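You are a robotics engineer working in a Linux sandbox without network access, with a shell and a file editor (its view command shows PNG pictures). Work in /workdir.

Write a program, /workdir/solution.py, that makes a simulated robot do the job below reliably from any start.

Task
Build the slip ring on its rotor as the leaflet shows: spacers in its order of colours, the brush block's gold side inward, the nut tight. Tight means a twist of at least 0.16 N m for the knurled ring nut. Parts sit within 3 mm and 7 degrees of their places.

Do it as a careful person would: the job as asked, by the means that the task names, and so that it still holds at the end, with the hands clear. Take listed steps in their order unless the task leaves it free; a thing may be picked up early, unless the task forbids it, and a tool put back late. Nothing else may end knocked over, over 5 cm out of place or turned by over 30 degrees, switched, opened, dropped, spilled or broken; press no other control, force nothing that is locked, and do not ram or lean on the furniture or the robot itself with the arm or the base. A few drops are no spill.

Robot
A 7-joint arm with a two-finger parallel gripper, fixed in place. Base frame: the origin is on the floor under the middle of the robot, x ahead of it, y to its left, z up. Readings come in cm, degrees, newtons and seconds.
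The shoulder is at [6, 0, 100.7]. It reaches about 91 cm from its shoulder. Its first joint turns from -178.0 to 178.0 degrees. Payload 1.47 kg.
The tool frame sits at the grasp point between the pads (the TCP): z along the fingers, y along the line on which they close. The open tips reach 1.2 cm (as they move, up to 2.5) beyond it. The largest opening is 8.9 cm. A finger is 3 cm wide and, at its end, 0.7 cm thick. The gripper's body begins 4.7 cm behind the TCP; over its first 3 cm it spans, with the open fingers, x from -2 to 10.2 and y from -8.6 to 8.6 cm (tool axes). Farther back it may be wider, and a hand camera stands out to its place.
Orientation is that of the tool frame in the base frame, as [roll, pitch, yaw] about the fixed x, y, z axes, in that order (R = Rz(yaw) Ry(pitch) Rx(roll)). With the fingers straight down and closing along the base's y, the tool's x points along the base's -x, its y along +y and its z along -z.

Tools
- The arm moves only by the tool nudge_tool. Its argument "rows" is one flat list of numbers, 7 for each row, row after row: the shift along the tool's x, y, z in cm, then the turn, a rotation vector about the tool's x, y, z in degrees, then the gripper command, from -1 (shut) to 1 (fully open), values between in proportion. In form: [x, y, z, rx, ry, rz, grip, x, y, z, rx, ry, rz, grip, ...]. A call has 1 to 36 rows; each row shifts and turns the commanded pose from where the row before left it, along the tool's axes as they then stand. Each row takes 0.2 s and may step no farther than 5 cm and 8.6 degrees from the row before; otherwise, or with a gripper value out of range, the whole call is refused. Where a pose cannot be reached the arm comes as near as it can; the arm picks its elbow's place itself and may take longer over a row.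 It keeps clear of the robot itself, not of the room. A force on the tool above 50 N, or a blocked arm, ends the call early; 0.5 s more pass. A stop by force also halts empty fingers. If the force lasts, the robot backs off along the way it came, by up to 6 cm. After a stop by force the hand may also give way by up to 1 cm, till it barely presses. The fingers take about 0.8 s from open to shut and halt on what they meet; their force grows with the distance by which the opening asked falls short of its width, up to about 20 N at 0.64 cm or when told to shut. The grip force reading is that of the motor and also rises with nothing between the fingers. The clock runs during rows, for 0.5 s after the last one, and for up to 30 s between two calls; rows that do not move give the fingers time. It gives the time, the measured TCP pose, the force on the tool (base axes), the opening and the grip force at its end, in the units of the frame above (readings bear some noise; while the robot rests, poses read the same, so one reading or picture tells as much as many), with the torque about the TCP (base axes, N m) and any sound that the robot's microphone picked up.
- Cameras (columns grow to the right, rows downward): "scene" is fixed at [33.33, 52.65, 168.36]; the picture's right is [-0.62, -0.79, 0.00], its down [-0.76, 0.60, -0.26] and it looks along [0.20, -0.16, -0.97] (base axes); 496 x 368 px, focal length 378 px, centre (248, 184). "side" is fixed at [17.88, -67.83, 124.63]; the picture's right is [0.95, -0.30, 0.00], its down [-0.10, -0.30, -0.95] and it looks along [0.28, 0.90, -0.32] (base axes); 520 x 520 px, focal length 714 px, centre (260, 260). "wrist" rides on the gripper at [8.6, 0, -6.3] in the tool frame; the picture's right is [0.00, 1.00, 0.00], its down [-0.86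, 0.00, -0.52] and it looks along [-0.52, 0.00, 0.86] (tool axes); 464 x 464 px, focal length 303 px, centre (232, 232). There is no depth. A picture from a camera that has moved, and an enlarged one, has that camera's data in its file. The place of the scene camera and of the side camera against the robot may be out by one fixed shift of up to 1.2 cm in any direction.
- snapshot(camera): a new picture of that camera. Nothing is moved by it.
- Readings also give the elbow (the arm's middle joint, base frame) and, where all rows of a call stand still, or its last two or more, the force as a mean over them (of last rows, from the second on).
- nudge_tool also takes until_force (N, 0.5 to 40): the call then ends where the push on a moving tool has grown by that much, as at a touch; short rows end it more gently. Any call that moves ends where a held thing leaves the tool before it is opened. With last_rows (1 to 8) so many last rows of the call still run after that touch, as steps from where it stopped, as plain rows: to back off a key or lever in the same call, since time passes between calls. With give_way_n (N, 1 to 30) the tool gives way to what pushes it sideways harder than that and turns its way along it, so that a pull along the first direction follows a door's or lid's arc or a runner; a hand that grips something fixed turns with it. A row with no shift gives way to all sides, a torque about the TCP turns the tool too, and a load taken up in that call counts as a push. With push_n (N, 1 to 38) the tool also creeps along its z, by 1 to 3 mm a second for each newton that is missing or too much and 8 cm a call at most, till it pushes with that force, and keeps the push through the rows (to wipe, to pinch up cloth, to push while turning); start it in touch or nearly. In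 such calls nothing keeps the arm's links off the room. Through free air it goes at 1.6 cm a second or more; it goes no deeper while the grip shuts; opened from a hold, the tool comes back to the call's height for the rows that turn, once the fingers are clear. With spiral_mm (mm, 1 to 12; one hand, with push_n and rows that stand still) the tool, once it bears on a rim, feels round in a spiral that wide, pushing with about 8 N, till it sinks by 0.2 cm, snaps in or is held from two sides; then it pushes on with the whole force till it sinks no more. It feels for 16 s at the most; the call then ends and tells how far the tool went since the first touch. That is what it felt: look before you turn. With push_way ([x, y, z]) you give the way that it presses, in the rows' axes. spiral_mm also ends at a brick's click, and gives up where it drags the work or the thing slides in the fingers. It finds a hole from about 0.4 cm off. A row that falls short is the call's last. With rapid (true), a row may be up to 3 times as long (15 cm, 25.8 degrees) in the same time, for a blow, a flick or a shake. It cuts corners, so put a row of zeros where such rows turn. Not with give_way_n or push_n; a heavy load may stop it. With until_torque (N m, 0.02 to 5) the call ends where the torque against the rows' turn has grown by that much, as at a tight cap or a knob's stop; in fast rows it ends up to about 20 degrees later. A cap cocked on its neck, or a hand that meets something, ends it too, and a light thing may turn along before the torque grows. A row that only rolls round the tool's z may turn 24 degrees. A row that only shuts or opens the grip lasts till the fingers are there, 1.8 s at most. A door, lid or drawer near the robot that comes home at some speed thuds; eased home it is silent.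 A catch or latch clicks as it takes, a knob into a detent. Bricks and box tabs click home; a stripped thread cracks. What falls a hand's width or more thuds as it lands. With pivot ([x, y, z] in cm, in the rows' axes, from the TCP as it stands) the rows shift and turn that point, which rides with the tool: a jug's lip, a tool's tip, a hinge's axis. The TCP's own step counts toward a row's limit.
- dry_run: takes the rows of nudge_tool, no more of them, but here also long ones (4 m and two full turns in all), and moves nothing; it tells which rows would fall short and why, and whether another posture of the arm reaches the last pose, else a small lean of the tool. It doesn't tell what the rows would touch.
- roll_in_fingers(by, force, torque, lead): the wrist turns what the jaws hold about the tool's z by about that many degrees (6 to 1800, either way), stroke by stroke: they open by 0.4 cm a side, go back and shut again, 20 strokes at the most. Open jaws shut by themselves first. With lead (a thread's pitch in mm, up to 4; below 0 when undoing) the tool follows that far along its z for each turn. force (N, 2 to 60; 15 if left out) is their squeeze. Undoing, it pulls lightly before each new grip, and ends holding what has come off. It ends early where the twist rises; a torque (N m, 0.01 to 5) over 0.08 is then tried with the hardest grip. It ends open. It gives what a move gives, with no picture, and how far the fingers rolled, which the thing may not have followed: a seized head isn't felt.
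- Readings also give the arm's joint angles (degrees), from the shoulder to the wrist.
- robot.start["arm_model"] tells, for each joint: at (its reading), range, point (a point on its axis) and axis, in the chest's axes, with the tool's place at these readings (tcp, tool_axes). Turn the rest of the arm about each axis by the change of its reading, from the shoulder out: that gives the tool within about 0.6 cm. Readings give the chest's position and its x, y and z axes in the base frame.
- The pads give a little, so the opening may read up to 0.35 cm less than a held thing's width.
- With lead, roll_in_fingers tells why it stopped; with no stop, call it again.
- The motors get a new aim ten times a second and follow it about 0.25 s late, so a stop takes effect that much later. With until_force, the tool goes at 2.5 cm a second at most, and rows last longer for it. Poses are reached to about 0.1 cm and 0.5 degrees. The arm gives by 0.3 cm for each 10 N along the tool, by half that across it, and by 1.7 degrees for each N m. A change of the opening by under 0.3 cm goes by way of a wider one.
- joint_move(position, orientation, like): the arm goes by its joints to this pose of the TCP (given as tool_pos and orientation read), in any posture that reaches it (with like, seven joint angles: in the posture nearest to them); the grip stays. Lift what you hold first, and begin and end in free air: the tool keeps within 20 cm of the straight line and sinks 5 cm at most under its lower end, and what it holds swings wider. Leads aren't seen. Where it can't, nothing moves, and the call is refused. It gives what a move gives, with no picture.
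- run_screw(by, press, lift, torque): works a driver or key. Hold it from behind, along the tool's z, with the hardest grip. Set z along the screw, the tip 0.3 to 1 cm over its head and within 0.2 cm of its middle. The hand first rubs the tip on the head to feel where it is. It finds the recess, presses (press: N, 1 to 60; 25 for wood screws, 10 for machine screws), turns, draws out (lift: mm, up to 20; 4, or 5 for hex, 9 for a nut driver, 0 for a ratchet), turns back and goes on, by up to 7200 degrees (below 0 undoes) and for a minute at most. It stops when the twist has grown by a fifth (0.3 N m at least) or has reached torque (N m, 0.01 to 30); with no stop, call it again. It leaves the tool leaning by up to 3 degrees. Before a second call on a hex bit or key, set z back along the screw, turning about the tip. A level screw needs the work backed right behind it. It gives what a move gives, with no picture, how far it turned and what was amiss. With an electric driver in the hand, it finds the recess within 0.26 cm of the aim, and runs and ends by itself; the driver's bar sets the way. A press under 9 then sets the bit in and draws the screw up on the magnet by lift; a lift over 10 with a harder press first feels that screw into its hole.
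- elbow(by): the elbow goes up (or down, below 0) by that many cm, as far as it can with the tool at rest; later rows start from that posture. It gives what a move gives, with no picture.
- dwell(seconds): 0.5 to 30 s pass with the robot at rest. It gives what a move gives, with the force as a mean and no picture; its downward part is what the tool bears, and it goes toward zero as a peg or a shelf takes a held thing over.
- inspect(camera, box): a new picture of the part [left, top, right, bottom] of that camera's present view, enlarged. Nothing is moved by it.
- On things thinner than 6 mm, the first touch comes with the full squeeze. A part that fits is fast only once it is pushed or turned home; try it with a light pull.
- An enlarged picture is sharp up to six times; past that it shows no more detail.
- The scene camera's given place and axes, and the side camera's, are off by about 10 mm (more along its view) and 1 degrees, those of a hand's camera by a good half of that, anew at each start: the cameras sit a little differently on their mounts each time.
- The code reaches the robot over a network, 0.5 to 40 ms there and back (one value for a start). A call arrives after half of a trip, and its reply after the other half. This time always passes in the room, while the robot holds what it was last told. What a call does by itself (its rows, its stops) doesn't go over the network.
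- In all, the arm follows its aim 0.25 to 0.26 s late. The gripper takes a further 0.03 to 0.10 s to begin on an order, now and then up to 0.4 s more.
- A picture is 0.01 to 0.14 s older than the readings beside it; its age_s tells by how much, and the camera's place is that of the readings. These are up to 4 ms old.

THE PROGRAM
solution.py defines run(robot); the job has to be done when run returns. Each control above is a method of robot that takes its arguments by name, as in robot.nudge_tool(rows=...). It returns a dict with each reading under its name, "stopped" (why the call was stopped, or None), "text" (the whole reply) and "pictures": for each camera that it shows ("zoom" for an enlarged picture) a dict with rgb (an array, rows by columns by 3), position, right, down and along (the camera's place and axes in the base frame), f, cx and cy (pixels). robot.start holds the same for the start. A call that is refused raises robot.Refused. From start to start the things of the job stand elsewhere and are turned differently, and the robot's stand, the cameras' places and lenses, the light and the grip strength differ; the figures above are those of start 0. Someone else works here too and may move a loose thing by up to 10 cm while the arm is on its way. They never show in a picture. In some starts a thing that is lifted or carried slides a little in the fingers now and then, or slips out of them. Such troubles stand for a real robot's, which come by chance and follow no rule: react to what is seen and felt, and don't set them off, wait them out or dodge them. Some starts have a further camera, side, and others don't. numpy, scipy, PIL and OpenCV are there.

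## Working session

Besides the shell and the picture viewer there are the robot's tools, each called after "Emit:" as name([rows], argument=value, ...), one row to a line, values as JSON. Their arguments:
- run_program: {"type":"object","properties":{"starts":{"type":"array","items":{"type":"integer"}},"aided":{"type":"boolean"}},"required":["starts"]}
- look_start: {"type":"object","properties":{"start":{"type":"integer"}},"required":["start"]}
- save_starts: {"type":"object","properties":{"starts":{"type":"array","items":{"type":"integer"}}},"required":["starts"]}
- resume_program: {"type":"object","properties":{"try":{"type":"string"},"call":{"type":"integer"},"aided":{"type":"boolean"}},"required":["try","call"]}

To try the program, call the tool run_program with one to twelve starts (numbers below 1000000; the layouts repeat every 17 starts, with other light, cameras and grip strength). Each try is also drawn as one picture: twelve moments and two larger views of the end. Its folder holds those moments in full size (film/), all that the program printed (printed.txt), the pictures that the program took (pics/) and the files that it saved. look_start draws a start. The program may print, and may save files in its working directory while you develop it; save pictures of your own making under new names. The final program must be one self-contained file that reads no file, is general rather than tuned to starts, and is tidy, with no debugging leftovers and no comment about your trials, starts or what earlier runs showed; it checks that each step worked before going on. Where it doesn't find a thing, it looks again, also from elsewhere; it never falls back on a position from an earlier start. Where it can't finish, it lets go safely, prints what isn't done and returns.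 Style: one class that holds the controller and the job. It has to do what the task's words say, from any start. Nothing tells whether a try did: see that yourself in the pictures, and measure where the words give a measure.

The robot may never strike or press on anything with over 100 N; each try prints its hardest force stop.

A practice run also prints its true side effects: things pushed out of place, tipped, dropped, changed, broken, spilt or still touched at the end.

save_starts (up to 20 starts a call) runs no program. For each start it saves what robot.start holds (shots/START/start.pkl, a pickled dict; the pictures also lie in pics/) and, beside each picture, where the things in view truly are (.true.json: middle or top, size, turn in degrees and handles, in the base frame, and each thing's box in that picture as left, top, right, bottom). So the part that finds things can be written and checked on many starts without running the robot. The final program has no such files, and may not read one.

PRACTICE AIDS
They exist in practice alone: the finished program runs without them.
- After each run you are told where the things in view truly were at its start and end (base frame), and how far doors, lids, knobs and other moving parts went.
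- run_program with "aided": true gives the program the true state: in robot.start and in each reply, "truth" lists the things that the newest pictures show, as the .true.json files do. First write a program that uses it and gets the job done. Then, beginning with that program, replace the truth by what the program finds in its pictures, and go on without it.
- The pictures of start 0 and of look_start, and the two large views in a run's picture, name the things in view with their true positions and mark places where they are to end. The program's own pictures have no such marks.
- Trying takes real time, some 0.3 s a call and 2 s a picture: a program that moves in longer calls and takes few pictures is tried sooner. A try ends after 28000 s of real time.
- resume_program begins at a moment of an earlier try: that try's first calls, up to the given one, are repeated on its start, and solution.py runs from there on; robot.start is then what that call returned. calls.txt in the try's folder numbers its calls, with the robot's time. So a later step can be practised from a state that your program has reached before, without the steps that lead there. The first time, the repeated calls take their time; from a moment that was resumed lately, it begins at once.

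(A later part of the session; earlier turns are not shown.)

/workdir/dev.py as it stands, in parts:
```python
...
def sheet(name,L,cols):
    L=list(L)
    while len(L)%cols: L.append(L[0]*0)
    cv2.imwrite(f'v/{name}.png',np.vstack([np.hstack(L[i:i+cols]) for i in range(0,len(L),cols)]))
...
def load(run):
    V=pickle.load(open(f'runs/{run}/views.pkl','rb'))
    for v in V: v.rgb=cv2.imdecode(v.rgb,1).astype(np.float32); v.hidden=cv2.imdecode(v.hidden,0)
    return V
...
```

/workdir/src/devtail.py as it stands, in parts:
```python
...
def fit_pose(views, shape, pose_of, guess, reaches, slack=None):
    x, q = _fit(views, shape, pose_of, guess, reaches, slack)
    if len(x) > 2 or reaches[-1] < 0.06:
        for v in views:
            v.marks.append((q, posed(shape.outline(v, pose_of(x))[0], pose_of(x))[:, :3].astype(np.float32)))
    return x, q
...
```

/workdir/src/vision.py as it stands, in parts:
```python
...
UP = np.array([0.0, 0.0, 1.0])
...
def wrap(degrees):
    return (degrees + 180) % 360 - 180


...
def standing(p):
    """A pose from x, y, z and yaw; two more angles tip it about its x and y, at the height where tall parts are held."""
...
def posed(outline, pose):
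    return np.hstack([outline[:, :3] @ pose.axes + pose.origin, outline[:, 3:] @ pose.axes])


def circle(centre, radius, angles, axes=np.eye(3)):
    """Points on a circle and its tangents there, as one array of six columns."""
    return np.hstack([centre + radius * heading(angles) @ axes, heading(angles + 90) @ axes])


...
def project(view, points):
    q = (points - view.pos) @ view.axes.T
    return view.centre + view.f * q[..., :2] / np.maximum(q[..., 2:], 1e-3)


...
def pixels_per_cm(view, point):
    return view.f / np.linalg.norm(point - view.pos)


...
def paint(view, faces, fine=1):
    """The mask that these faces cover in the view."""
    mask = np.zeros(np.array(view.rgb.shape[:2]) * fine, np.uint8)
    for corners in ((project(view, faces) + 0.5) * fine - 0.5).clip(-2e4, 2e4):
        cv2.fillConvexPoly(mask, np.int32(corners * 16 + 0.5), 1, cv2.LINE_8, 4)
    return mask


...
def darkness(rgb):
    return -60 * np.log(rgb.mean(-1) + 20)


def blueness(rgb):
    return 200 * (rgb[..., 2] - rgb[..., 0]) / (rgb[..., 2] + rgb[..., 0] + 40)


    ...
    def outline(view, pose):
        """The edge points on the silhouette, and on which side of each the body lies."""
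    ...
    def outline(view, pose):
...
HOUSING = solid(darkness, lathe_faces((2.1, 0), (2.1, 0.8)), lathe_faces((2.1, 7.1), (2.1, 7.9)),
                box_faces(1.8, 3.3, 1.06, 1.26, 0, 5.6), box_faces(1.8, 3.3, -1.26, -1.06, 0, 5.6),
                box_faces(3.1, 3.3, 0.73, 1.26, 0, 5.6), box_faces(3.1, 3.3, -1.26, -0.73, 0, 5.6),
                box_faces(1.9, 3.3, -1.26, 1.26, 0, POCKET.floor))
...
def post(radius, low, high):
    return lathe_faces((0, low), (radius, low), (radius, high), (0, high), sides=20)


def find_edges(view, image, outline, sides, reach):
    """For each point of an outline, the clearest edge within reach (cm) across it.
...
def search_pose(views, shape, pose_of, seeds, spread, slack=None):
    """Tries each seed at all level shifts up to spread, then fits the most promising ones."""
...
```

View /workdir/v/a.png

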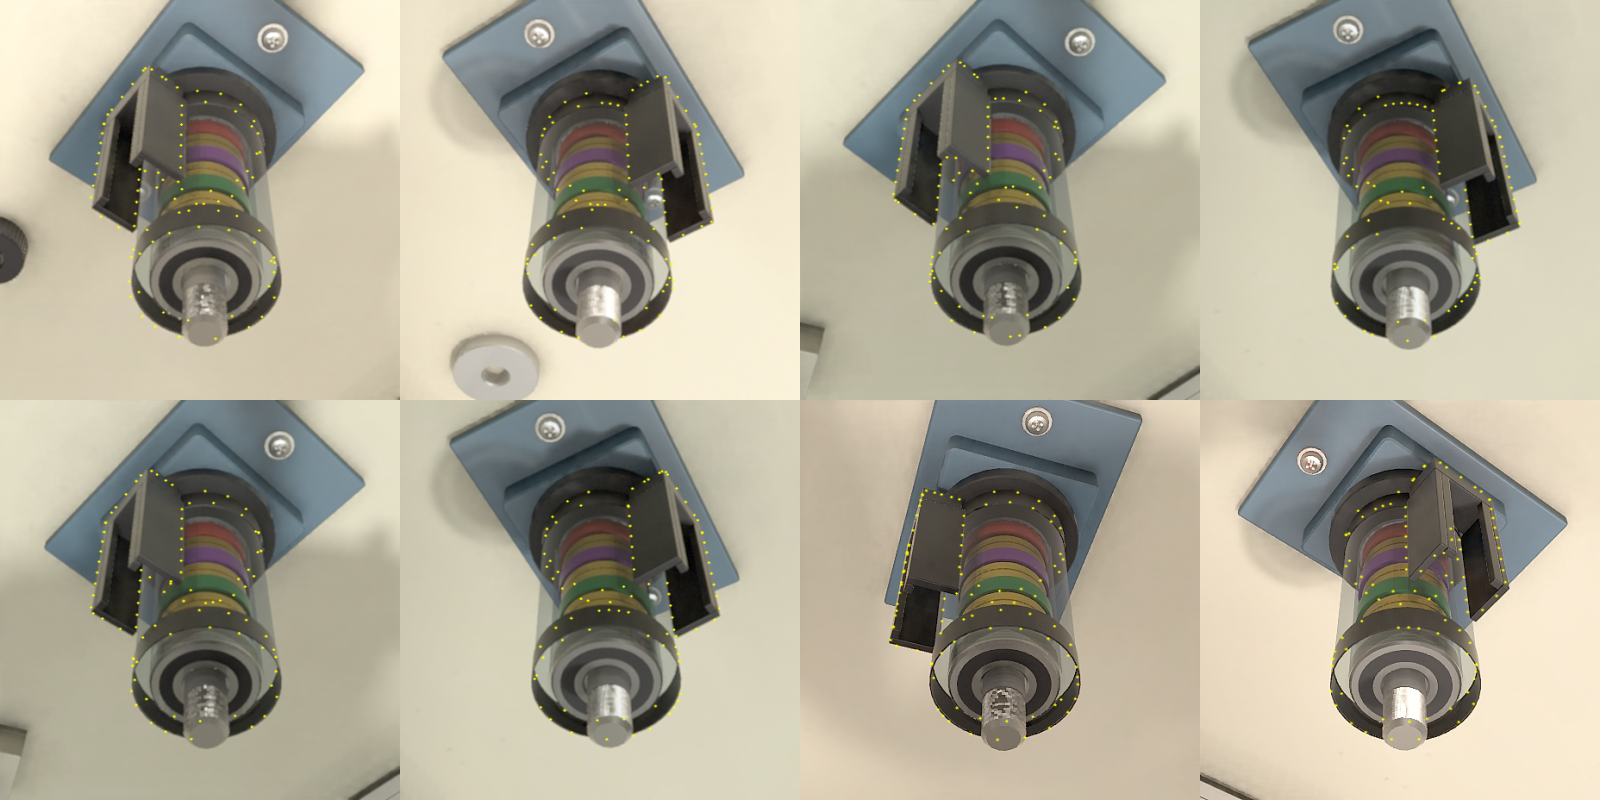

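```bash
cd /workdir && cat > h3.py <<'E'
from dev import *
D=pickle.load(open('data/hous.pkl','rb'))
for i,d in enumerate(D):
    if not d.on: continue
    for v in d.views: v.rgb=v.rgb.astype(np.float32)
    t=time.time()
    seeds=[[*d.foot[:2],d.foot[2]+h,turn] for h in (2.4,3.0) for turn in np.arange(0,360,3)]
    p,q=search_pose(d.views,HOUSING,standing,seeds,0.2,[0.1,0.1,0.1,20])
    p2,q2=search_pose(d.views,HOUSING,standing,seeds,0.0,[0.05,0.05,0.1,20])
    print(i,d.run,(p[:3]-d.foot).round(2),round(float(wrap(p[3]-d.front-180)),1),round(q,2),'|',(p2[:3]-d.foot).round(2),round(float(wrap(p2[3]-d.front-180)),1),round(q2,2),'| old',round(float(wrap(d.p[3]-d.front-180)),1),round(time.time()-t,1),flush=True)
E
python3 h3.py
```

```text
1 102 [-0.06  0.01  2.4 ] 0.5 0.76 | [-0.06  0.01  2.4 ] 0.5 0.76 | old 0.5 4.7
5 104 [-0.03  0.01  2.37] 0.3 0.6 | [-0.02  0.01  2.37] 0.3 0.61 | old 0.3 4.1
8 105 [-0.06 -0.06  2.33] 1.4 0.59 | [-0.06 -0.06  2.33] 1.4 0.59 | old 1.4 5.4
11 111 [-0.01  0.08  2.31] 0.6 0.49 | [-0.01  0.08  2.3 ] 0.5 0.49 | old 0.6 5.4
14 112 [-0.04  0.04  2.36] 0.3 0.71 | [-0.03  0.04  2.36] 0.3 0.71 | old 0.3 5.1
17 113 [0.04 0.   2.37] 0.2 0.59 | [0.04 0.   2.37] 0.3 0.58 | old 0.2 5.3
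20 200 [0.08 0.03 2.29] 1.1 0.6 | [0.08 0.03 2.3 ] 1.1 0.59 | old 1.1 5.5
22 202 [0.05 0.01 2.35] -1.7 0.57 | [0.07 0.   2.33] 12.7 0.55 | old -1.7 5.6
24 203 [-0.   -0.07  2.35] -0.7 0.67 | [-0.   -0.07  2.35] -0.7 0.66 | old -0.7 5.2
26 204 [0.   0.01 2.35] -0.5 0.72 | [0.   0.01 2.35] -0.5 0.72 | old -0.5 5.1
28 205 [0.01 0.09 2.33] -0.4 0.58 | [0.01 0.1  2.32] -16.0 0.57 | old -0.4 4.6
30 209 [0.08 0.11 2.31] -0.8 0.53 | [-0.03  0.09  2.32] -17.4 0.51 | old -0.8 3.6
32 211 [0.03 0.07 2.4 ] -0.4 0.65 | [0.02 0.08 2.39] -14.9 0.56 | old -0.4 3.8
34 212 [-0.06  0.04  2.4 ] 0.4 0.58 | [-0.06  0.04  2.4 ] 0.3 0.59 | old 0.4 5.9
36 301 [-0.07 -0.09  2.36] 0.4 0.66 | [-0.06 -0.09  2.35] 0.3 0.67 | old 0.4 5.9
38 302 [ 0.03 -0.05  2.4 ] 0.5 0.63 | [ 0.02 -0.05  2.4 ] 0.6 0.64 | old 0.4 6.0
40 303 [0.05 0.05 2.46] -0.7 0.74 | [0.05 0.05 2.46] -0.7 0.74 | old -0.6 6.6
42 304 [0.02 0.08 2.41] -0.6 0.59 | [0.06 0.03 2.39] 10.7 0.54 | old -0.5 5.1
44 305 [0.09 0.06 2.32] 0.3 0.64 | [0.1  0.04 2.28] -19.2 0.51 | old 0.3 3.8
46 306 [ 0.07 -0.07  2.34] -0.6 0.75 | [ 0.07 -0.07  2.34] -0.6 0.74 | old -0.6 3.8
48 307 [-0.   -0.05  2.36] 0.0 0.65 | [-0.   -0.05  2.36] 0.0 0.64 | old 0.1 3.8
50 308 [0.1  0.06 2.43] -0.4 0.52 | [0.1  0.07 2.38] -3.8 0.52 | old -0.3 3.7
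52 309 [-0.03  0.02  2.36] 16.8 0.58 | [-0.02  0.02  2.36] 16.7 0.57 | old -0.7 4.1
54 310 [0.05 0.03 2.32] -6.4 0.51 | [0.06 0.04 2.32] -1.0 0.51 | old -6.4 3.7
55 310 [0.04 0.04 2.32] -9.6 0.57 | [0.04 0.04 2.32] -9.6 0.58 | old 6.3 4.1
56 310 [0.08 0.02 2.34] -0.9 0.54 | [0.08 0.02 2.34] -0.8 0.53 | old -0.9 5.1
59 311 [-0.04  0.05  2.31] 20.5 0.56 | [-0.04  0.05  2.32] 21.0 0.58 | old 0.1 5.9
61 312 [-0.08 -0.03  2.41] -0.8 0.56 | [-0.07 -0.03  2.41] -0.8 0.56 | old -0.8 5.4
```

```bash
cd /workdir && cat > h4.py <<'E'
from dev import *
D=pickle.load(open('data/hous.pkl','rb'))
L=[]
for i in (52,55,59,28):
    d=D[i]
    for v in d.views:
        v.rgb=v.rgb.astype(np.float32)
        true=np.array([*d.foot[:2],d.foot[2]+2.4,d.front+180+(6 if i==55 else 0)])
        p,q=fit_pose(d.views if False else [v],HOUSING,standing,true,(0.12,0.08),[0.1,0.1,0.1,1])
        o,s=HOUSING.outline(v,standing(p)); o=posed(o,standing(p))
        e=find_edges(v,HOUSING.shade(v.rgb),o,s,0.08)
        im=(255*(v.rgb[:,:,::-1]/255).clip(0,1)**0.6).astype(np.uint8); k=2
        im=cv2.resize(im,None,fx=k,fy=k,interpolation=cv2.INTER_CUBIC)
        for px,w,vis in zip(project(v,o[:,:3]),e.weight,e.visible):
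            if vis: cv2.circle(im,tuple(int(x) for x in (px+.5)*k),2,(0,255,0) if w>0.5 else (0,0,255),-1)
        c=((project(v,true[:3]+4*UP)+.5)*k).astype(int); h=int(5.2*pixels_per_cm(v,true[:3]+4*UP)*k)
        im=cv2.copyMakeBorder(im,h,h,h,h,0)[c[1]:c[1]+2*h,c[0]:c[0]+2*h]
        L.append(cv2.resize(im,(480,480),interpolation=cv2.INTER_AREA))
sheet('a',L,4)
E
python3 h4.py
```

```text
(no output)
```

View /workdir/v/a.png

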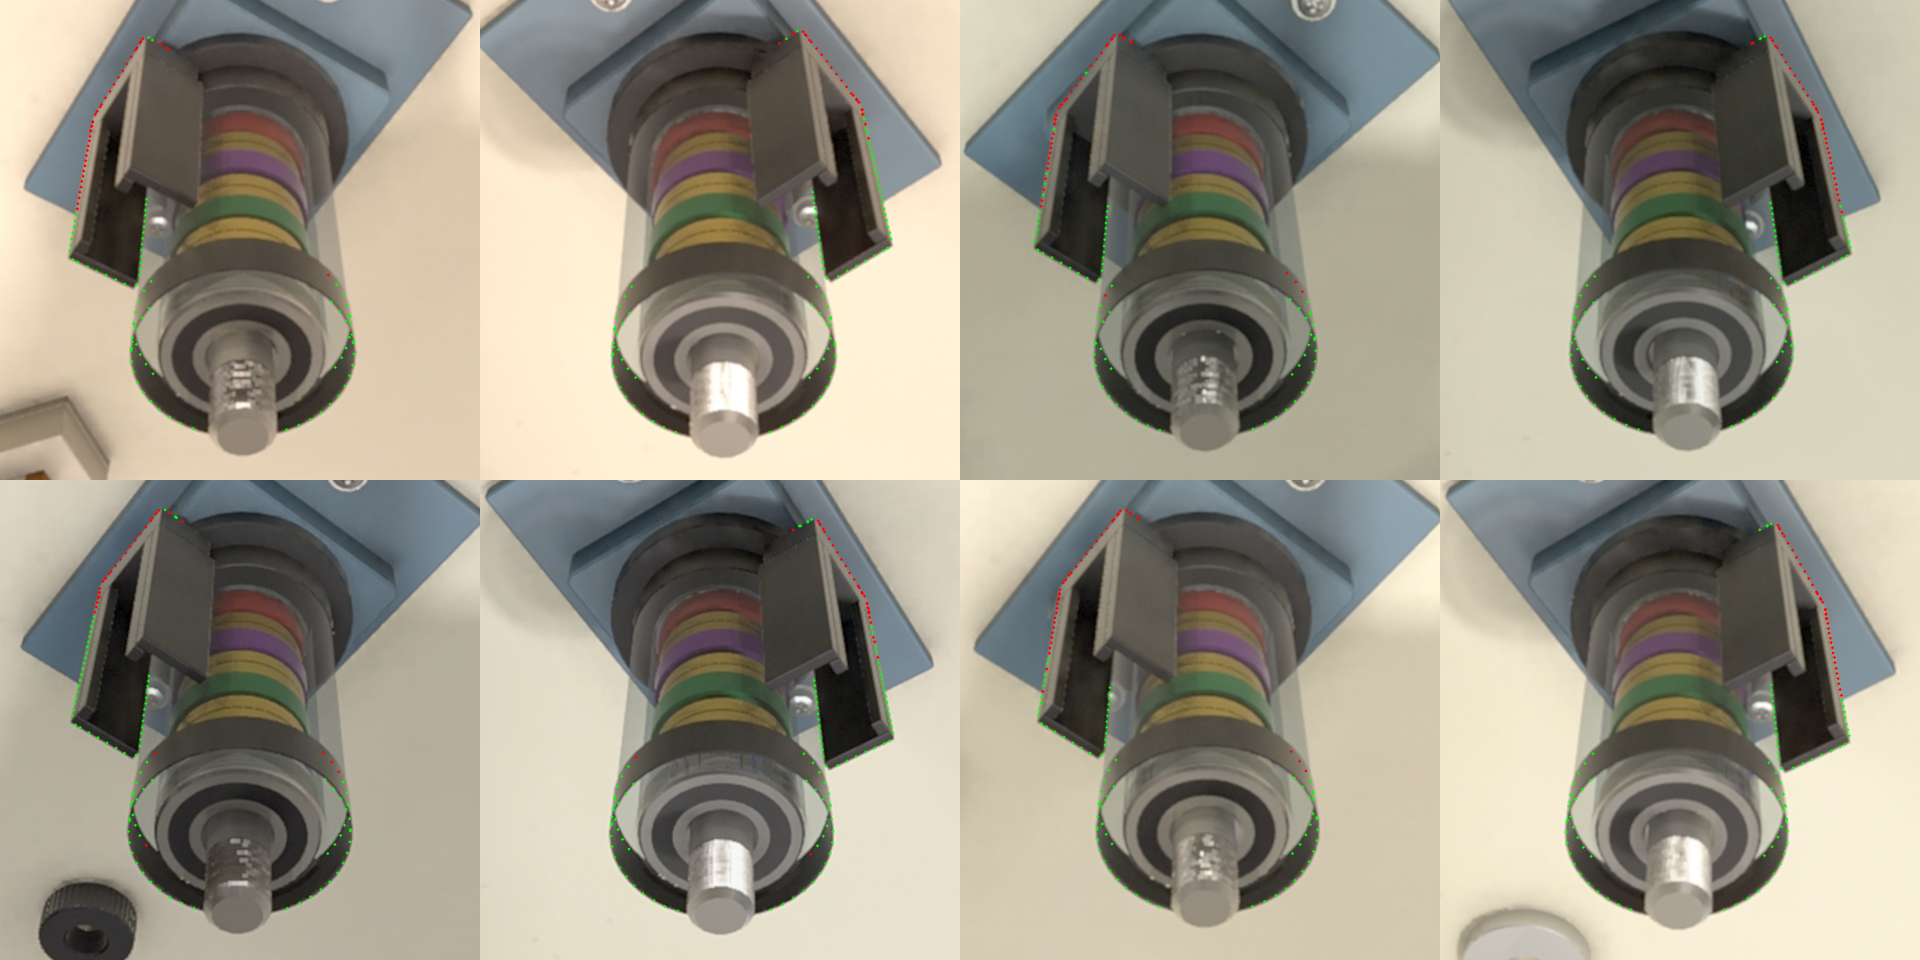

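```bash
cd /workdir && cat > h3.py <<'E'
from dev import *
D=pickle.load(open('data/hous.pkl','rb'))
k=float(sys.argv[1])
HOUSING.shade=lambda rgb: darkness(rgb)-k*blueness(rgb).clip(-20)
for i,d in enumerate(D):
    if not d.on: continue
    for v in d.views: v.rgb=v.rgb.astype(np.float32)
    t=time.time()
    seeds=[[*d.foot[:2],d.foot[2]+h,turn] for h in (2.4,3.0) for turn in np.arange(0,360,10)]
    p,q=search_pose(d.views,HOUSING,standing,seeds,1.2,[1,1,0.1,20])
    wrong=[fit_pose(d.views,HOUSING,standing,p+[0,0,0,a],(0.3,0.2,0.12,0.08),[1,1,0.1,20]) for a in (-30,-20,-15,-10,-6,6,10,15,20,30)]
    wq=max([w[1] for w in wrong if abs(w[0][3]-p[3])>2]+[0])
    print(i,d.run,(p[:3]-d.foot).round(2),round(float(wrap(p[3]-d.front-180)),1),round(q,2),'wrong',round(wq,2),'| old',round(float(wrap(d.p[3]-d.front-180)),1),round(time.time()-t,1),flush=True)
E
python3 h3.py 1.0 > o1.txt & python3 h3.py 1.6 > o2.txt; wait; paste o1.txt o2.txt | cut -c1-170
```

```text
1 102 [-0.07  0.    2.4 ] 0.6 0.8 wrong 0.57 | old 0.5 3.2	1 102 [-0.07  0.    2.4 ] 0.6 0.84 wrong 0.56 | old 0.5 3.0
5 104 [-0.04 -0.    2.38] 0.3 0.81 wrong 0.64 | old 0.3 3.0	5 104 [-0.04 -0.    2.38] 0.3 0.83 wrong 0.73 | old 0.3 2.9
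8 105 [-0.07 -0.06  2.34] 1.1 0.8 wrong 0.57 | old 1.4 2.0	8 105 [-0.07 -0.06  2.34] 1.1 0.83 wrong 0.65 | old 1.4 1.9
11 111 [-0.02  0.09  2.3 ] 0.6 0.71 wrong 0.56 | old 0.6 1.9	11 111 [-0.03  0.09  2.34] 1.2 0.76 wrong 0.64 | old 0.6 1.9
14 112 [-0.04  0.05  2.36] 0.5 0.77 wrong 0.66 | old 0.3 2.0	14 112 [-0.03  0.06  2.36] 0.6 0.79 wrong 0.71 | old 0.3 1.9
17 113 [ 0.03 -0.01  2.37] 0.3 0.77 wrong 0.73 | old 0.2 1.9	17 113 [ 0.03 -0.01  2.37] 0.3 0.83 wrong 0.74 | old 0.2 1.9
20 200 [ 0.14 -0.03  2.26] -10.1 0.62 wrong 0.57 | old 1.1 1.9	20 200 [ 0.09 -0.06  2.29] -0.3 0.7 wrong 0.67 | old 1.1 1.9
22 202 [ 0.05 -0.    2.35] -1.9 0.78 wrong 0.72 | old -1.7 2.0	22 202 [ 0.05 -0.01  2.35] -1.9 0.83 wrong 0.67 | old -1.7 1.9
24 203 [-0.01 -0.08  2.36] -0.8 0.81 wrong 0.66 | old -0.7 2.0	24 203 [-0.   -0.09  2.37] -0.8 0.86 wrong 0.73 | old -0.7 1.9
26 204 [0.   0.01 2.35] -0.6 0.81 wrong 0.59 | old -0.5 1.9	26 204 [0.01 0.01 2.35] -0.6 0.85 wrong 0.59 | old -0.5 1.9
28 205 [-0.01  0.08  2.33] -0.3 0.76 wrong 0.62 | old -0.4 1.9	28 205 [-0.01  0.07  2.33] -0.3 0.79 wrong 0.7 | old -0.4 1.8
30 209 [0.04 0.1  2.31] -0.5 0.6 wrong 0.53 | old -0.8 2.1	30 209 [-0.03  0.09  2.32] 0.6 0.79 wrong 0.68 | old -0.8 2.0
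32 211 [0.03 0.06 2.4 ] -0.5 0.75 wrong 0.66 | old -0.4 2.2	32 211 [0.02 0.05 2.41] -0.5 0.78 wrong 0.7 | old -0.4 2.0
34 212 [-0.07  0.04  2.39] 0.5 0.77 wrong 0.71 | old 0.4 2.2	34 212 [-0.07  0.02  2.4 ] 0.3 0.8 wrong 0.74 | old 0.4 2.7
36 301 [-0.08 -0.1   2.36] 0.4 0.81 wrong 0.71 | old 0.4 2.2	36 301 [-0.08 -0.11  2.36] 0.3 0.84 wrong 0.75 | old 0.4 2.7
38 302 [ 0.02 -0.07  2.4 ] 0.3 0.68 wrong 0.66 | old 0.4 2.1	38 302 [ 0.02 -0.07  2.4 ] 0.3 0.69 wrong 0.66 | old 0.4 2.8
40 303 [0.05 0.05 2.46] -0.5 0.8 wrong 0.75 | old -0.6 2.6	40 303 [0.05 0.06 2.46] -0.5 0.82 wrong 0.73 | old -0.6 2.8
42 304 [0.01 0.07 2.41] -0.5 0.79 wrong 0.7 | old -0.5 2.3	42 304 [0.01 0.06 2.42] -0.6 0.81 wrong 0.64 | old -0.5 2.5
44 305 [0.05 0.05 2.33] 0.7 0.73 wrong 0.55 | old 0.3 2.3	44 305 [0.05 0.05 2.34] 0.7 0.78 wrong 0.54 | old 0.3 1.9
46 306 [ 0.07 -0.07  2.34] -0.4 0.79 wrong 0.59 | old -0.6 1.9	46 306 [ 0.07 -0.07  2.34] -0.3 0.82 wrong 0.6 | old -0.6 1.9
48 307 [-0.01 -0.06  2.36] 0.0 0.81 wrong 0.65 | old 0.1 1.8	48 307 [-0.01 -0.07  2.36] -0.0 0.82 wrong 0.59 | old 0.1 1.8
50 308 [0.1  0.07 2.43] -0.3 0.55 wrong 0.52 | old -0.3 1.8	50 308 [-0.02 -0.04  2.44] -0.3 0.69 wrong 0.53 | old -0.3 1.8
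52 309 [-0.05 -0.01  2.38] -0.7 0.76 wrong 0.63 | old -0.7 1.8	52 309 [-0.05 -0.01  2.38] -0.6 0.8 wrong 0.6 | old -0.7 1.7
54 310 [0.01 0.02 2.34] 0.1 0.68 wrong 0.66 | old -6.4 1.8	54 310 [-0.    0.02  2.35] 0.3 0.77 wrong 0.71 | old -6.4 1.9
55 310 [0.02 0.02 2.34] 6.4 0.76 wrong 0.66 | old 6.3 3.1	55 310 [0.02 0.02 2.35] 6.3 0.82 wrong 0.68 | old 6.3 2.3
56 310 [0.06 0.   2.35] -0.4 0.77 wrong 0.7 | old -0.9 3.1	56 310 [0.06 0.   2.36] -0.4 0.81 wrong 0.71 | old -0.9 2.3
59 311 [-0.06  0.03  2.34] 0.2 0.79 wrong 0.65 | old 0.1 3.2	59 311 [-0.06  0.01  2.34] -0.1 0.83 wrong 0.69 | old 0.1 2.6
61 312 [-0.1  -0.03  2.43] -0.3 0.78 wrong 0.72 | old -0.8 3.1	61 312 [-0.1  -0.04  2.43] -0.2 0.81 wrong 0.77 | old -0.8 2.5
```

```bash
cd /workdir && cat > h3.py <<'E'
from dev import *
D=pickle.load(open('data/hous.pkl','rb'))
k=float(sys.argv[1]); mode=sys.argv[2]
def chroma(rgb): return 200*np.ptp(rgb,axis=-1)/(rgb.max(-1)+rgb.min(-1)+40)
HOUSING.shade=lambda rgb: darkness(rgb)-k*chroma(rgb)
for i,d in enumerate(D):
    if not d.on: continue
    for v in d.views:
        v.rgb=v.rgb.astype(np.float32)
        if mode=='open':
            v.hidden=paint(v,np.concatenate([post(2.8,1.8,2.4),post(1.7,8.6,10.3),post(0.7,8.6,12.3)])+d.foot)
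    t=time.time()
    seeds=[[*d.foot[:2],d.foot[2]+h,turn] for h in (2.4,3.0) for turn in np.arange(0,360,10)]
    p,q=search_pose(d.views,HOUSING,standing,seeds,1.2,[1,1,0.1,20])
    wrong=[fit_pose(d.views,HOUSING,standing,p+[0,0,0,a],(0.3,0.2,0.12,0.08),[1,1,0.1,20]) for a in (-30,-20,-15,-10,-6,6,10,15,20,30)]
    wq=max([w[1] for w in wrong if abs(w[0][3]-p[3])>2]+[0])
    print(i,d.run,(p[:3]-d.foot).round(2),round(float(wrap(p[3]-d.front-180)),1),round(q,2),'wrong',round(wq,2),'| old',round(float(wrap(d.p[3]-d.front-180)),1),flush=True)
E
python3 h3.py 1.6 open > o1.txt & python3 h3.py 3 open > o2.txt; wait; paste o1.txt o2.txt | cut -c1-170
```

```text
1 102 [-0.06  0.02  2.37] 0.3 0.67 wrong 0.58 | old 0.5	1 102 [-0.05  0.02  2.32] 43.0 0.59 wrong 0.57 | old 0.5
5 104 [-0.05 -0.01  2.36] 0.3 0.77 wrong 0.62 | old 0.3	5 104 [-0.04 -0.01  2.34] 0.2 0.84 wrong 0.61 | old 0.3
8 105 [-0.06 -0.07  2.28] 42.9 0.54 wrong 0.61 | old 1.4	8 105 [-0.05 -0.07  2.25] 43.2 0.55 wrong 0.56 | old 1.4
11 111 [-0.03  0.07  2.32] 1.1 0.72 wrong 0.63 | old 0.6	11 111 [-0.03  0.08  2.3 ] 1.2 0.74 wrong 0.61 | old 0.6
14 112 [-0.04  0.04  2.34] 0.6 0.68 wrong 0.56 | old 0.3	14 112 [-0.11  0.05  2.32] -0.7 0.66 wrong 0.59 | old 0.3
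17 113 [ 0.03 -0.03  2.36] -0.1 0.77 wrong 0.72 | old 0.2	17 113 [ 0.04 -0.03  2.35] -0.2 0.79 wrong 0.75 | old 0.2
20 200 [ 0.12 -0.03  2.25] -15.3 0.57 wrong 0.57 | old 1.1	20 200 [ 0.11 -0.03  2.22] -15.3 0.59 wrong 0.64 | old 1.1
22 202 [ 0.04 -0.02  2.34] -2.1 0.79 wrong 0.66 | old -1.7	22 202 [ 0.04 -0.02  2.33] -2.1 0.8 wrong 0.7 | old -1.7
24 203 [-0.02 -0.09  2.34] -0.6 0.78 wrong 0.61 | old -0.7	24 203 [-0.02 -0.08  2.32] -0.5 0.83 wrong 0.62 | old -0.7
26 204 [0.01 0.03 2.33] -0.1 0.67 wrong 0.62 | old -0.5	26 204 [0.04 0.03 2.27] -7.2 0.63 wrong 0.68 | old -0.5
28 205 [0.02 0.11 2.3 ] -15.8 0.61 wrong 0.63 | old -0.4	28 205 [0.02 0.11 2.27] -16.2 0.64 wrong 0.71 | old -0.4
30 209 [-0.03  0.09  2.3 ] 0.7 0.69 wrong 0.54 | old -0.8	30 209 [-0.03  0.09  2.27] 0.6 0.72 wrong 0.63 | old -0.8
32 211 [0.02 0.06 2.38] -0.4 0.68 wrong 0.59 | old -0.4	32 211 [0.04 0.08 2.33] -15.7 0.6 wrong 0.77 | old -0.4
34 212 [-0.07  0.02  2.4 ] 0.1 0.73 wrong 0.69 | old 0.4	34 212 [-0.07  0.01  2.38] 0.1 0.73 wrong 0.7 | old 0.4
36 301 [-0.09 -0.11  2.35] 0.4 0.82 wrong 0.64 | old 0.4	36 301 [-0.09 -0.1   2.34] 0.4 0.85 wrong 0.59 | old 0.4
38 302 [ 0.05 -0.08  2.36] -13.7 0.62 wrong 0.61 | old 0.4	38 302 [ 0.03 -0.15  2.38] -1.1 0.7 wrong 0.67 | old 0.4
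40 303 [0.05 0.03 2.44] -0.6 0.62 wrong 0.59 | old -0.6	40 303 [-0.05  0.06  2.43] -1.8 0.67 wrong 0.66 | old -0.6
42 304 [0.01 0.04 2.41] -0.9 0.75 wrong 0.71 | old -0.5	42 304 [0.01 0.03 2.39] -0.8 0.79 wrong 0.67 | old -0.5
44 305 [0.07 0.04 2.28] 0.3 0.65 wrong 0.56 | old 0.3	44 305 [0.07 0.04 2.25] 0.1 0.7 wrong 0.68 | old 0.3
46 306 [ 0.07 -0.07  2.3 ] 0.1 0.74 wrong 0.62 | old -0.6	46 306 [ 0.07 -0.07  2.27] 0.7 0.74 wrong 0.6 | old -0.6
48 307 [-0.03 -0.06  2.34] 0.1 0.79 wrong 0.59 | old 0.1	48 307 [-0.03 -0.06  2.33] 0.1 0.83 wrong 0.62 | old 0.1
50 308 [ 0.07 -0.02  2.33] -13.8 0.51 wrong 0.5 | old -0.3	50 308 [ 0.04 -0.02  2.4 ] -15.5 0.59 wrong 0.59 | old -0.3
52 309 [-0.02  0.02  2.34] 17.0 0.6 wrong 0.6 | old -0.7	52 309 [-0.02  0.02  2.31] 17.9 0.63 wrong 0.59 | old -0.7
54 310 [0.03 0.03 2.32] -0.1 0.59 wrong 0.65 | old -6.4	54 310 [0.   0.02 2.31] 0.2 0.67 wrong 0.66 | old -6.4
55 310 [0.01 0.02 2.32] 6.5 0.68 wrong 0.63 | old 6.3	55 310 [0.02 0.01 2.31] 6.3 0.8 wrong 0.65 | old 6.3
56 310 [0.03 0.   2.35] 0.0 0.67 wrong 0.66 | old -0.9	56 310 [0.03 0.01 2.34] 0.0 0.66 wrong 0.67 | old -0.9
59 311 [-0.07  0.01  2.33] 0.1 0.76 wrong 0.61 | old 0.1	59 311 [-0.07  0.01  2.31] -0.1 0.78 wrong 0.73 | old 0.1
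61 312 [-0.09 -0.03  2.4 ] -0.7 0.62 wrong 0.65 | old -0.8	61 312 [-0.11 -0.03  2.39] -0.4 0.71 wrong 0.65 | old -0.8
```

```bash
cd /workdir && cat > h3.py <<'E'
from dev import *
D=pickle.load(open('data/hous.pkl','rb'))
k=float(sys.argv[1]); cap=float(sys.argv[2]); on=int(sys.argv[3])
def shade(rgb):
    b=blueness(rgb); d=darkness(rgb)
    return 2*np.minimum(d-k*(b-np.median(b)).clip(0),np.percentile(d,25)+cap)
if k: HOUSING.shade=shade
for i,d in enumerate(D):
    if bool(d.on)!=on: continue
    for v in d.views: v.rgb=v.rgb.astype(np.float32)
    t=time.time()
    seeds=[[*d.at[:2],d.foot[2]+h,turn] for h in ((2.4,3.0) if on else (0,)) for turn in np.arange(0,360,10)]
    p,q=search_pose(d.views,HOUSING,standing,seeds,1.2,[1,1,0.1,20])
    wrong=[fit_pose(d.views,HOUSING,standing,p+[0,0,0,a],(0.3,0.2,0.12,0.08),[1,1,0.1,20]) for a in (-30,-20,-15,-10,-6,6,10,15,20,30)]
    wq=max([w[1] for w in wrong if abs(w[0][3]-p[3])>2]+[0])
    if on: print(i,d.run,(p[:3]-d.foot).round(2),round(float(wrap(p[3]-d.front-180)),1),round(q,2),'wrong',round(wq,2),flush=True)
    else: print(i,d.run,None if d.p is None else wrap(p-d.p).round(2),round(q,2),'wrong',round(wq,2),flush=True)
E
python3 h3.py 1.3 30 1 > o1.txt & python3 h3.py 1.3 42 1 > o2.txt; wait; paste o1.txt o2.txt | cut -c1-170
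```

```text
1 102 [-0.07 -0.01  2.43] 0.4 0.73 wrong 0.47	1 102 [-0.07 -0.01  2.42] 0.5 0.77 wrong 0.55
5 104 [-0.05 -0.01  2.4 ] 0.4 0.75 wrong 0.35	5 104 [-0.04 -0.01  2.39] 0.4 0.79 wrong 0.42
8 105 [-0.07 -0.06  2.37] 1.2 0.8 wrong 0.63	8 105 [-0.07 -0.06  2.37] 1.3 0.83 wrong 0.62
11 111 [-0.03  0.08  2.33] 0.5 0.75 wrong 0.64	11 111 [-0.03  0.08  2.32] 0.8 0.81 wrong 0.65
14 112 [-0.05  0.04  2.36] -0.1 0.69 wrong 0.57	14 112 [-0.04  0.05  2.37] 0.1 0.74 wrong 0.63
17 113 [0.03 0.   2.4 ] 0.3 0.67 wrong 0.63	17 113 [ 0.03 -0.    2.39] 0.3 0.74 wrong 0.69
20 200 [ 0.08 -0.07  2.3 ] -0.5 0.64 wrong 0.6	20 200 [ 0.09 -0.07  2.3 ] -0.5 0.68 wrong 0.63
22 202 [0.04 0.   2.39] -1.9 0.71 wrong 0.64	22 202 [0.05 0.   2.38] -1.7 0.8 wrong 0.71
24 203 [-0.01 -0.09  2.38] -0.5 0.77 wrong 0.67	24 203 [-0.01 -0.09  2.37] -0.8 0.81 wrong 0.71
26 204 [-0.01  0.01  2.36] -0.3 0.68 wrong 0.45	26 204 [-0.    0.02  2.36] -0.4 0.74 wrong 0.54
28 205 [-0.02  0.06  2.36] -0.5 0.66 wrong 0.61	28 205 [-0.01  0.08  2.36] -0.2 0.77 wrong 0.65
30 209 [-0.04  0.08  2.34] 0.7 0.66 wrong 0.42	30 209 [-0.04  0.09  2.33] 0.6 0.69 wrong 0.66
32 211 [0.02 0.06 2.42] -0.1 0.7 wrong 0.64	32 211 [0.02 0.06 2.42] -0.3 0.75 wrong 0.7
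34 212 [-0.08  0.04  2.41] 0.4 0.7 wrong 0.63	34 212 [-0.07  0.05  2.41] 0.5 0.75 wrong 0.65
36 301 [-0.09 -0.11  2.38] 0.3 0.77 wrong 0.41	36 301 [-0.08 -0.11  2.37] 0.3 0.8 wrong 0.47
38 302 [ 0.02 -0.11  2.43] -0.7 0.72 wrong 0.59	38 302 [ 0.03 -0.1   2.42] -0.7 0.77 wrong 0.63
40 303 [0.04 0.05 2.46] -0.7 0.73 wrong 0.58	40 303 [0.04 0.05 2.46] -0.6 0.75 wrong 0.61
42 304 [0.   0.06 2.42] -0.6 0.76 wrong 0.64	42 304 [0.   0.07 2.42] -0.5 0.8 wrong 0.64
44 305 [0.05 0.04 2.34] 0.4 0.68 wrong 0.47	44 305 [0.05 0.05 2.34] 0.5 0.74 wrong 0.64
46 306 [ 0.04 -0.08  2.39] -0.4 0.69 wrong 0.48	46 306 [ 0.05 -0.07  2.37] -0.4 0.74 wrong 0.52
48 307 [-0.02 -0.07  2.39] 0.1 0.74 wrong 0.34	48 307 [-0.01 -0.06  2.38] 0.1 0.8 wrong 0.68
50 308 [-0.02 -0.05  2.45] -0.3 0.66 wrong 0.59	50 308 [-0.02 -0.04  2.45] -0.4 0.7 wrong 0.66
52 309 [-0.06 -0.01  2.41] -0.7 0.71 wrong 0.63	52 309 [-0.05  0.    2.41] -0.6 0.78 wrong 0.64
54 310 [0.01 0.02 2.38] 0.4 0.74 wrong 0.65	54 310 [0.01 0.02 2.37] 0.3 0.78 wrong 0.68
55 310 [0.02 0.02 2.38] 6.4 0.75 wrong 0.48	55 310 [0.02 0.02 2.37] 6.4 0.79 wrong 0.52
56 310 [0.06 0.   2.39] -0.1 0.75 wrong 0.65	56 310 [0.07 0.01 2.38] -0.3 0.78 wrong 0.69
59 311 [-0.06  0.    2.36] 0.0 0.76 wrong 0.43	59 311 [-0.06  0.01  2.36] -0.0 0.8 wrong 0.66
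61 312 [-0.1  -0.03  2.46] 0.1 0.77 wrong 0.66	61 312 [-0.09 -0.03  2.44] -0.1 0.79 wrong 0.68
```

```bash
cd /workdir && python3 h3.py 1.3 35 0 > o1.txt & cd /workdir; python3 h3.py 0 42 0 > o2.txt; wait; paste o1.txt o2.txt | cut -c1-170
```

```text
0 102 [-0.01 -0.   -0.    0.21] 0.53 wrong 0.28	0 102 [-0.    0.   -0.01 -0.02] 0.66 wrong 0.38
2 102 [  -0.89    0.24   -0.48 -179.78] 0.16 wrong 0.11	2 102 [  -0.87    0.23   -0.5  -179.86] 0.13 wrong 0.1
3 104 [-0.   -0.01  0.01 -0.16] 0.5 wrong 0.37	3 104 [-0.    0.    0.    0.01] 0.66 wrong 0.45
4 104 [ 0.01 -0.03  0.03  0.35] 0.46 wrong 0.32	4 104 [-0.   -0.   -0.   -0.01] 0.6 wrong 0.43
6 104 [ -0.46   0.93  -0.37 -73.16] 0.17 wrong 0.11	6 104 [ -0.44   0.99  -0.34 -74.25] 0.15 wrong 0.13
7 105 [ 0.02 -0.02  0.01  0.41] 0.54 wrong 0.34	7 105 [ 0.   -0.01 -0.    0.01] 0.54 wrong 0.37
9 105 [   0.51    0.53   -0.3  -133.71] 0.15 wrong 0.11	9 105 [ -0.97   0.02  -0.26 -26.71] 0.11 wrong 0.1
10 111 [ 0.    0.    0.01 -0.41] 0.51 wrong 0.33	10 111 [ 0. -0.  0.  0.] 0.67 wrong 0.47
12 111 [  -0.67    0.49   -0.28 -102.2 ] 0.13 wrong 0.14	12 111 [  -0.64    0.57   -0.13 -103.76] 0.1 wrong 0.11
13 112 [0.   0.02 0.02 0.51] 0.52 wrong 0.29	13 112 [ 0. -0.  0. -0.] 0.66 wrong 0.45
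15 112 [ -1.1   -0.31  -0.33 -76.72] 0.16 wrong 0.14	15 112 [ -1.11  -0.39  -0.27 -75.11] 0.14 wrong 0.12
16 113 [-0.02 -0.01  0.01  0.21] 0.4 wrong 0.29	16 113 [ 0.   -0.   -0.    0.02] 0.68 wrong 0.44
18 113 [  0.23   0.42  -0.27 -52.87] 0.15 wrong 0.1	18 113 [  0.25   0.4   -0.29 -52.58] 0.13 wrong 0.09
19 200 [-0.02 -0.01  0.01 -0.27] 0.43 wrong 0.24	19 200 [-0.    0.    0.   -0.01] 0.58 wrong 0.45
21 202 [0.   0.   0.01 0.  ] 0.47 wrong 0.37	21 202 [-0. -0.  0.  0.] 0.67 wrong 0.53
23 203 [-0.01 -0.    0.    0.06] 0.52 wrong 0.42	23 203 [-0. -0.  0. -0.] 0.69 wrong 0.54
25 204 [-0.01 -0.   -0.    0.15] 0.56 wrong 0.39	25 204 [-0.  0.  0. -0.] 0.65 wrong 0.41
27 205 [ 0.    0.02  0.01 -0.37] 0.49 wrong 0.26	27 205 [ 0. -0.  0. -0.] 0.65 wrong 0.4
29 209 [0.01 0.02 0.02 0.12] 0.43 wrong 0.29	29 209 [ 0.  0.  0. -0.] 0.51 wrong 0.42
31 211 [-0.01 -0.    0.01  0.33] 0.51 wrong 0.35	31 211 [-0.    0.    0.   -0.07] 0.69 wrong 0.45
33 212 [ 0.    0.01  0.   -0.28] 0.44 wrong 0.3	33 212 [-0.  0. -0. -0.] 0.67 wrong 0.42
35 301 [-0.01 -0.    0.    0.47] 0.56 wrong 0.36	35 301 [-0.    0.    0.   -0.02] 0.69 wrong 0.5
37 302 [-0.01 -0.    0.   -0.34] 0.49 wrong 0.25	37 302 [-0.    0.   -0.   -0.01] 0.64 wrong 0.43
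39 303 [0.01 0.   0.   0.07] 0.6 wrong 0.49	39 303 [ 0.   -0.    0.    0.01] 0.69 wrong 0.54
41 304 [0.   0.01 0.01 0.11] 0.58 wrong 0.43	41 304 [ 0.  0.  0. -0.] 0.69 wrong 0.52
43 305 [ 0.03 -0.09 -0.11  0.18] 0.45 wrong 0.42	43 305 [-0.   -0.    0.    0.01] 0.57 wrong 0.4
45 306 [-0.02 -0.01  0.02  0.77] 0.45 wrong 0.29	45 306 [ 0. -0.  0. -0.] 0.67 wrong 0.38
47 307 [-0.01  0.02  0.01 -0.42] 0.47 wrong 0.24	47 307 [-0.  0.  0.  0.] 0.66 wrong 0.42
49 308 [-0.03  0.05 -0.06 -0.06] 0.51 wrong 0.4	49 308 [-0.    0.   -0.    0.07] 0.55 wrong 0.41
51 309 [ 0.02 -0.08 -0.08  1.61] 0.42 wrong 0.28	51 309 [ 0.    0.    0.   -0.02] 0.55 wrong 0.39
53 310 [-0.04 -0.03  0.02  1.04] 0.45 wrong 0.24	53 310 [-0.    0.    0.    0.02] 0.64 wrong 0.34
57 311 [-0.   -0.02 -0.   -0.01] 0.5 wrong 0.29	57 311 [-0.  0. -0. -0.] 0.68 wrong 0.41
58 311 [ 0.   -0.01  0.02 -0.32] 0.45 wrong 0.31	58 311 [-0. -0.  0.  0.] 0.68 wrong 0.48
60 312 [-0.02 -0.01  0.02  0.78] 0.31 wrong 0.21	60 312 [-0.   -0.01 -0.    0.02] 0.67 wrong 0.4
```

```bash
cd /workdir && cat > h5.py <<'E'
from dev import *
D=pickle.load(open('data/hous.pkl','rb'))
step=int(sys.argv[1]); spread=float(sys.argv[2]); sl=float(sys.argv[3])
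def shade(rgb):
    b=blueness(rgb); d=darkness(rgb)
    return 2*np.minimum(d-1.3*(b-np.median(b)).clip(0),np.percentile(d,25)+35)
HOUSING.shade=shade
for i,d in enumerate(D):
    if not d.on: continue
    for v in d.views: v.rgb=v.rgb.astype(np.float32)
    out=[]
    for off in (0,0.25,0.5,0.75):
        seeds=[[*d.at[:2],d.foot[2]+h,turn+off*step] for h in (2.4,3.0) for turn in np.arange(0,360,step)]
        p,q=search_pose(d.views,HOUSING,standing,seeds,spread,[sl,sl,0.1,20])
        out.append(f'{wrap(p[3]-d.front-180):5.1f} {q:.2f}')
    print(i,d.run,*out,flush=True)
E
python3 h5.py 10 1.2 1 > o1.txt & python3 h5.py 6 0.4 0.2 > o2.txt; wait; paste o1.txt o2.txt | cut -c1-170
```

```text
1 102   0.4 0.75   0.4 0.74   0.4 0.75   0.4 0.75	1 102   0.4 0.75   0.4 0.75   0.4 0.75   0.4 0.75
5 104   0.4 0.76   0.4 0.76   0.4 0.76   0.4 0.76	5 104   0.4 0.76   0.4 0.76   0.4 0.76   0.4 0.76
8 105   1.2 0.82   1.2 0.81   1.2 0.82   1.2 0.82	8 105   1.2 0.82   1.2 0.82   1.2 0.81   1.2 0.82
11 111   0.7 0.78   0.8 0.81   0.6 0.77   0.6 0.79	11 111   0.7 0.78   0.6 0.77   0.6 0.78   0.6 0.79
14 112  -0.1 0.69  -0.1 0.71  -0.2 0.71  -0.1 0.71	14 112  -0.1 0.70  -0.1 0.70  -0.1 0.71  -0.2 0.71
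17 113   0.4 0.71   0.3 0.69   0.3 0.69   0.4 0.71	17 113   0.3 0.69   0.3 0.70   0.3 0.69   0.4 0.72
20 200  -0.4 0.67  -0.4 0.67  -0.4 0.67  -0.4 0.67	20 200  -0.4 0.67  -0.4 0.67  -0.4 0.67  -0.4 0.67
22 202  -1.9 0.77  -1.9 0.77  -1.9 0.77  -1.9 0.77	22 202  -1.9 0.77  -1.9 0.77  -1.9 0.77  -1.9 0.77
24 203  -0.6 0.79  -0.6 0.79  -0.5 0.79  -0.6 0.79	24 203  -0.6 0.79  -0.6 0.79  -0.6 0.79  -0.6 0.79
26 204  -0.4 0.70  -0.4 0.69  -0.4 0.68  -0.4 0.69	26 204  -0.4 0.69  -0.4 0.69  -0.4 0.68  -0.4 0.69
28 205  -0.4 0.75  -0.4 0.75  -0.4 0.75  -0.4 0.75	28 205  -0.4 0.75  -0.4 0.75  -0.4 0.75  -0.4 0.75
30 209   0.8 0.68   0.8 0.68   0.7 0.68   0.8 0.68	30 209   0.7 0.68   0.7 0.68   0.7 0.68   0.7 0.68
32 211  -0.4 0.73  -0.2 0.72  -0.2 0.73  -0.2 0.72	32 211  -0.1 0.73   0.4 0.73  -0.2 0.73  -0.2 0.72
34 212   0.4 0.73   0.4 0.73   0.4 0.73   0.4 0.73	34 212   0.3 0.73   0.4 0.73   0.4 0.73   0.4 0.73
36 301   0.3 0.78   0.3 0.78   0.4 0.79   0.3 0.78	36 301   0.3 0.79   0.3 0.78   0.4 0.78   0.3 0.78
38 302  -0.8 0.73  -0.7 0.72  -0.7 0.71  -0.8 0.73	38 302  -0.8 0.73  -0.7 0.73  -0.7 0.72  -0.7 0.72
40 303  -0.7 0.75  -0.6 0.76  -0.7 0.75  -0.7 0.75	40 303  -0.7 0.75  -0.7 0.75  -0.7 0.76  -0.7 0.76
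42 304  -0.5 0.78  -0.5 0.78  -0.5 0.78  -0.5 0.79	42 304  -0.5 0.78  -0.5 0.78  -0.5 0.78  -0.5 0.78
44 305   0.4 0.71   0.4 0.72   0.5 0.71   0.5 0.71	44 305   0.5 0.71   0.5 0.71   0.5 0.71   0.4 0.72
46 306  -0.4 0.74  -0.5 0.74  -0.5 0.74  -0.4 0.74	46 306  -0.4 0.74  -0.4 0.74  -0.4 0.74  -0.4 0.74
48 307   0.1 0.77   0.1 0.78   0.1 0.77   0.1 0.78	48 307   0.1 0.78   0.1 0.77   0.1 0.77   0.1 0.77
50 308  -0.3 0.68  -0.3 0.67  -0.5 0.68  -0.3 0.68	50 308  -0.3 0.69  -0.3 0.68  -0.3 0.68  -0.3 0.68
52 309  -0.6 0.76  -0.6 0.76  -0.7 0.76  -0.7 0.76	52 309  -0.7 0.76  -0.7 0.76  -0.7 0.76  -0.7 0.76
54 310   0.3 0.77   0.3 0.77   0.3 0.77   0.3 0.77	54 310   0.2 0.78   0.3 0.77   0.2 0.78   0.3 0.77
55 310   6.3 0.78   6.3 0.78   6.4 0.78   6.0 0.78	55 310   6.4 0.78   6.3 0.78   6.3 0.78   6.3 0.78
56 310  -0.3 0.77  -0.4 0.80  -0.3 0.78  -0.3 0.78	56 310  -0.2 0.78  -0.2 0.78  -0.2 0.78  -0.3 0.78
59 311  -0.0 0.78  -0.0 0.78   0.0 0.78  -0.0 0.78	59 311  -0.0 0.78   0.0 0.78   0.0 0.78  -0.0 0.78
61 312  -0.1 0.79  -0.1 0.79  -0.1 0.79  -0.1 0.78	61 312  -0.1 0.79  -0.2 0.79  -0.1 0.79  -0.1 0.79
```

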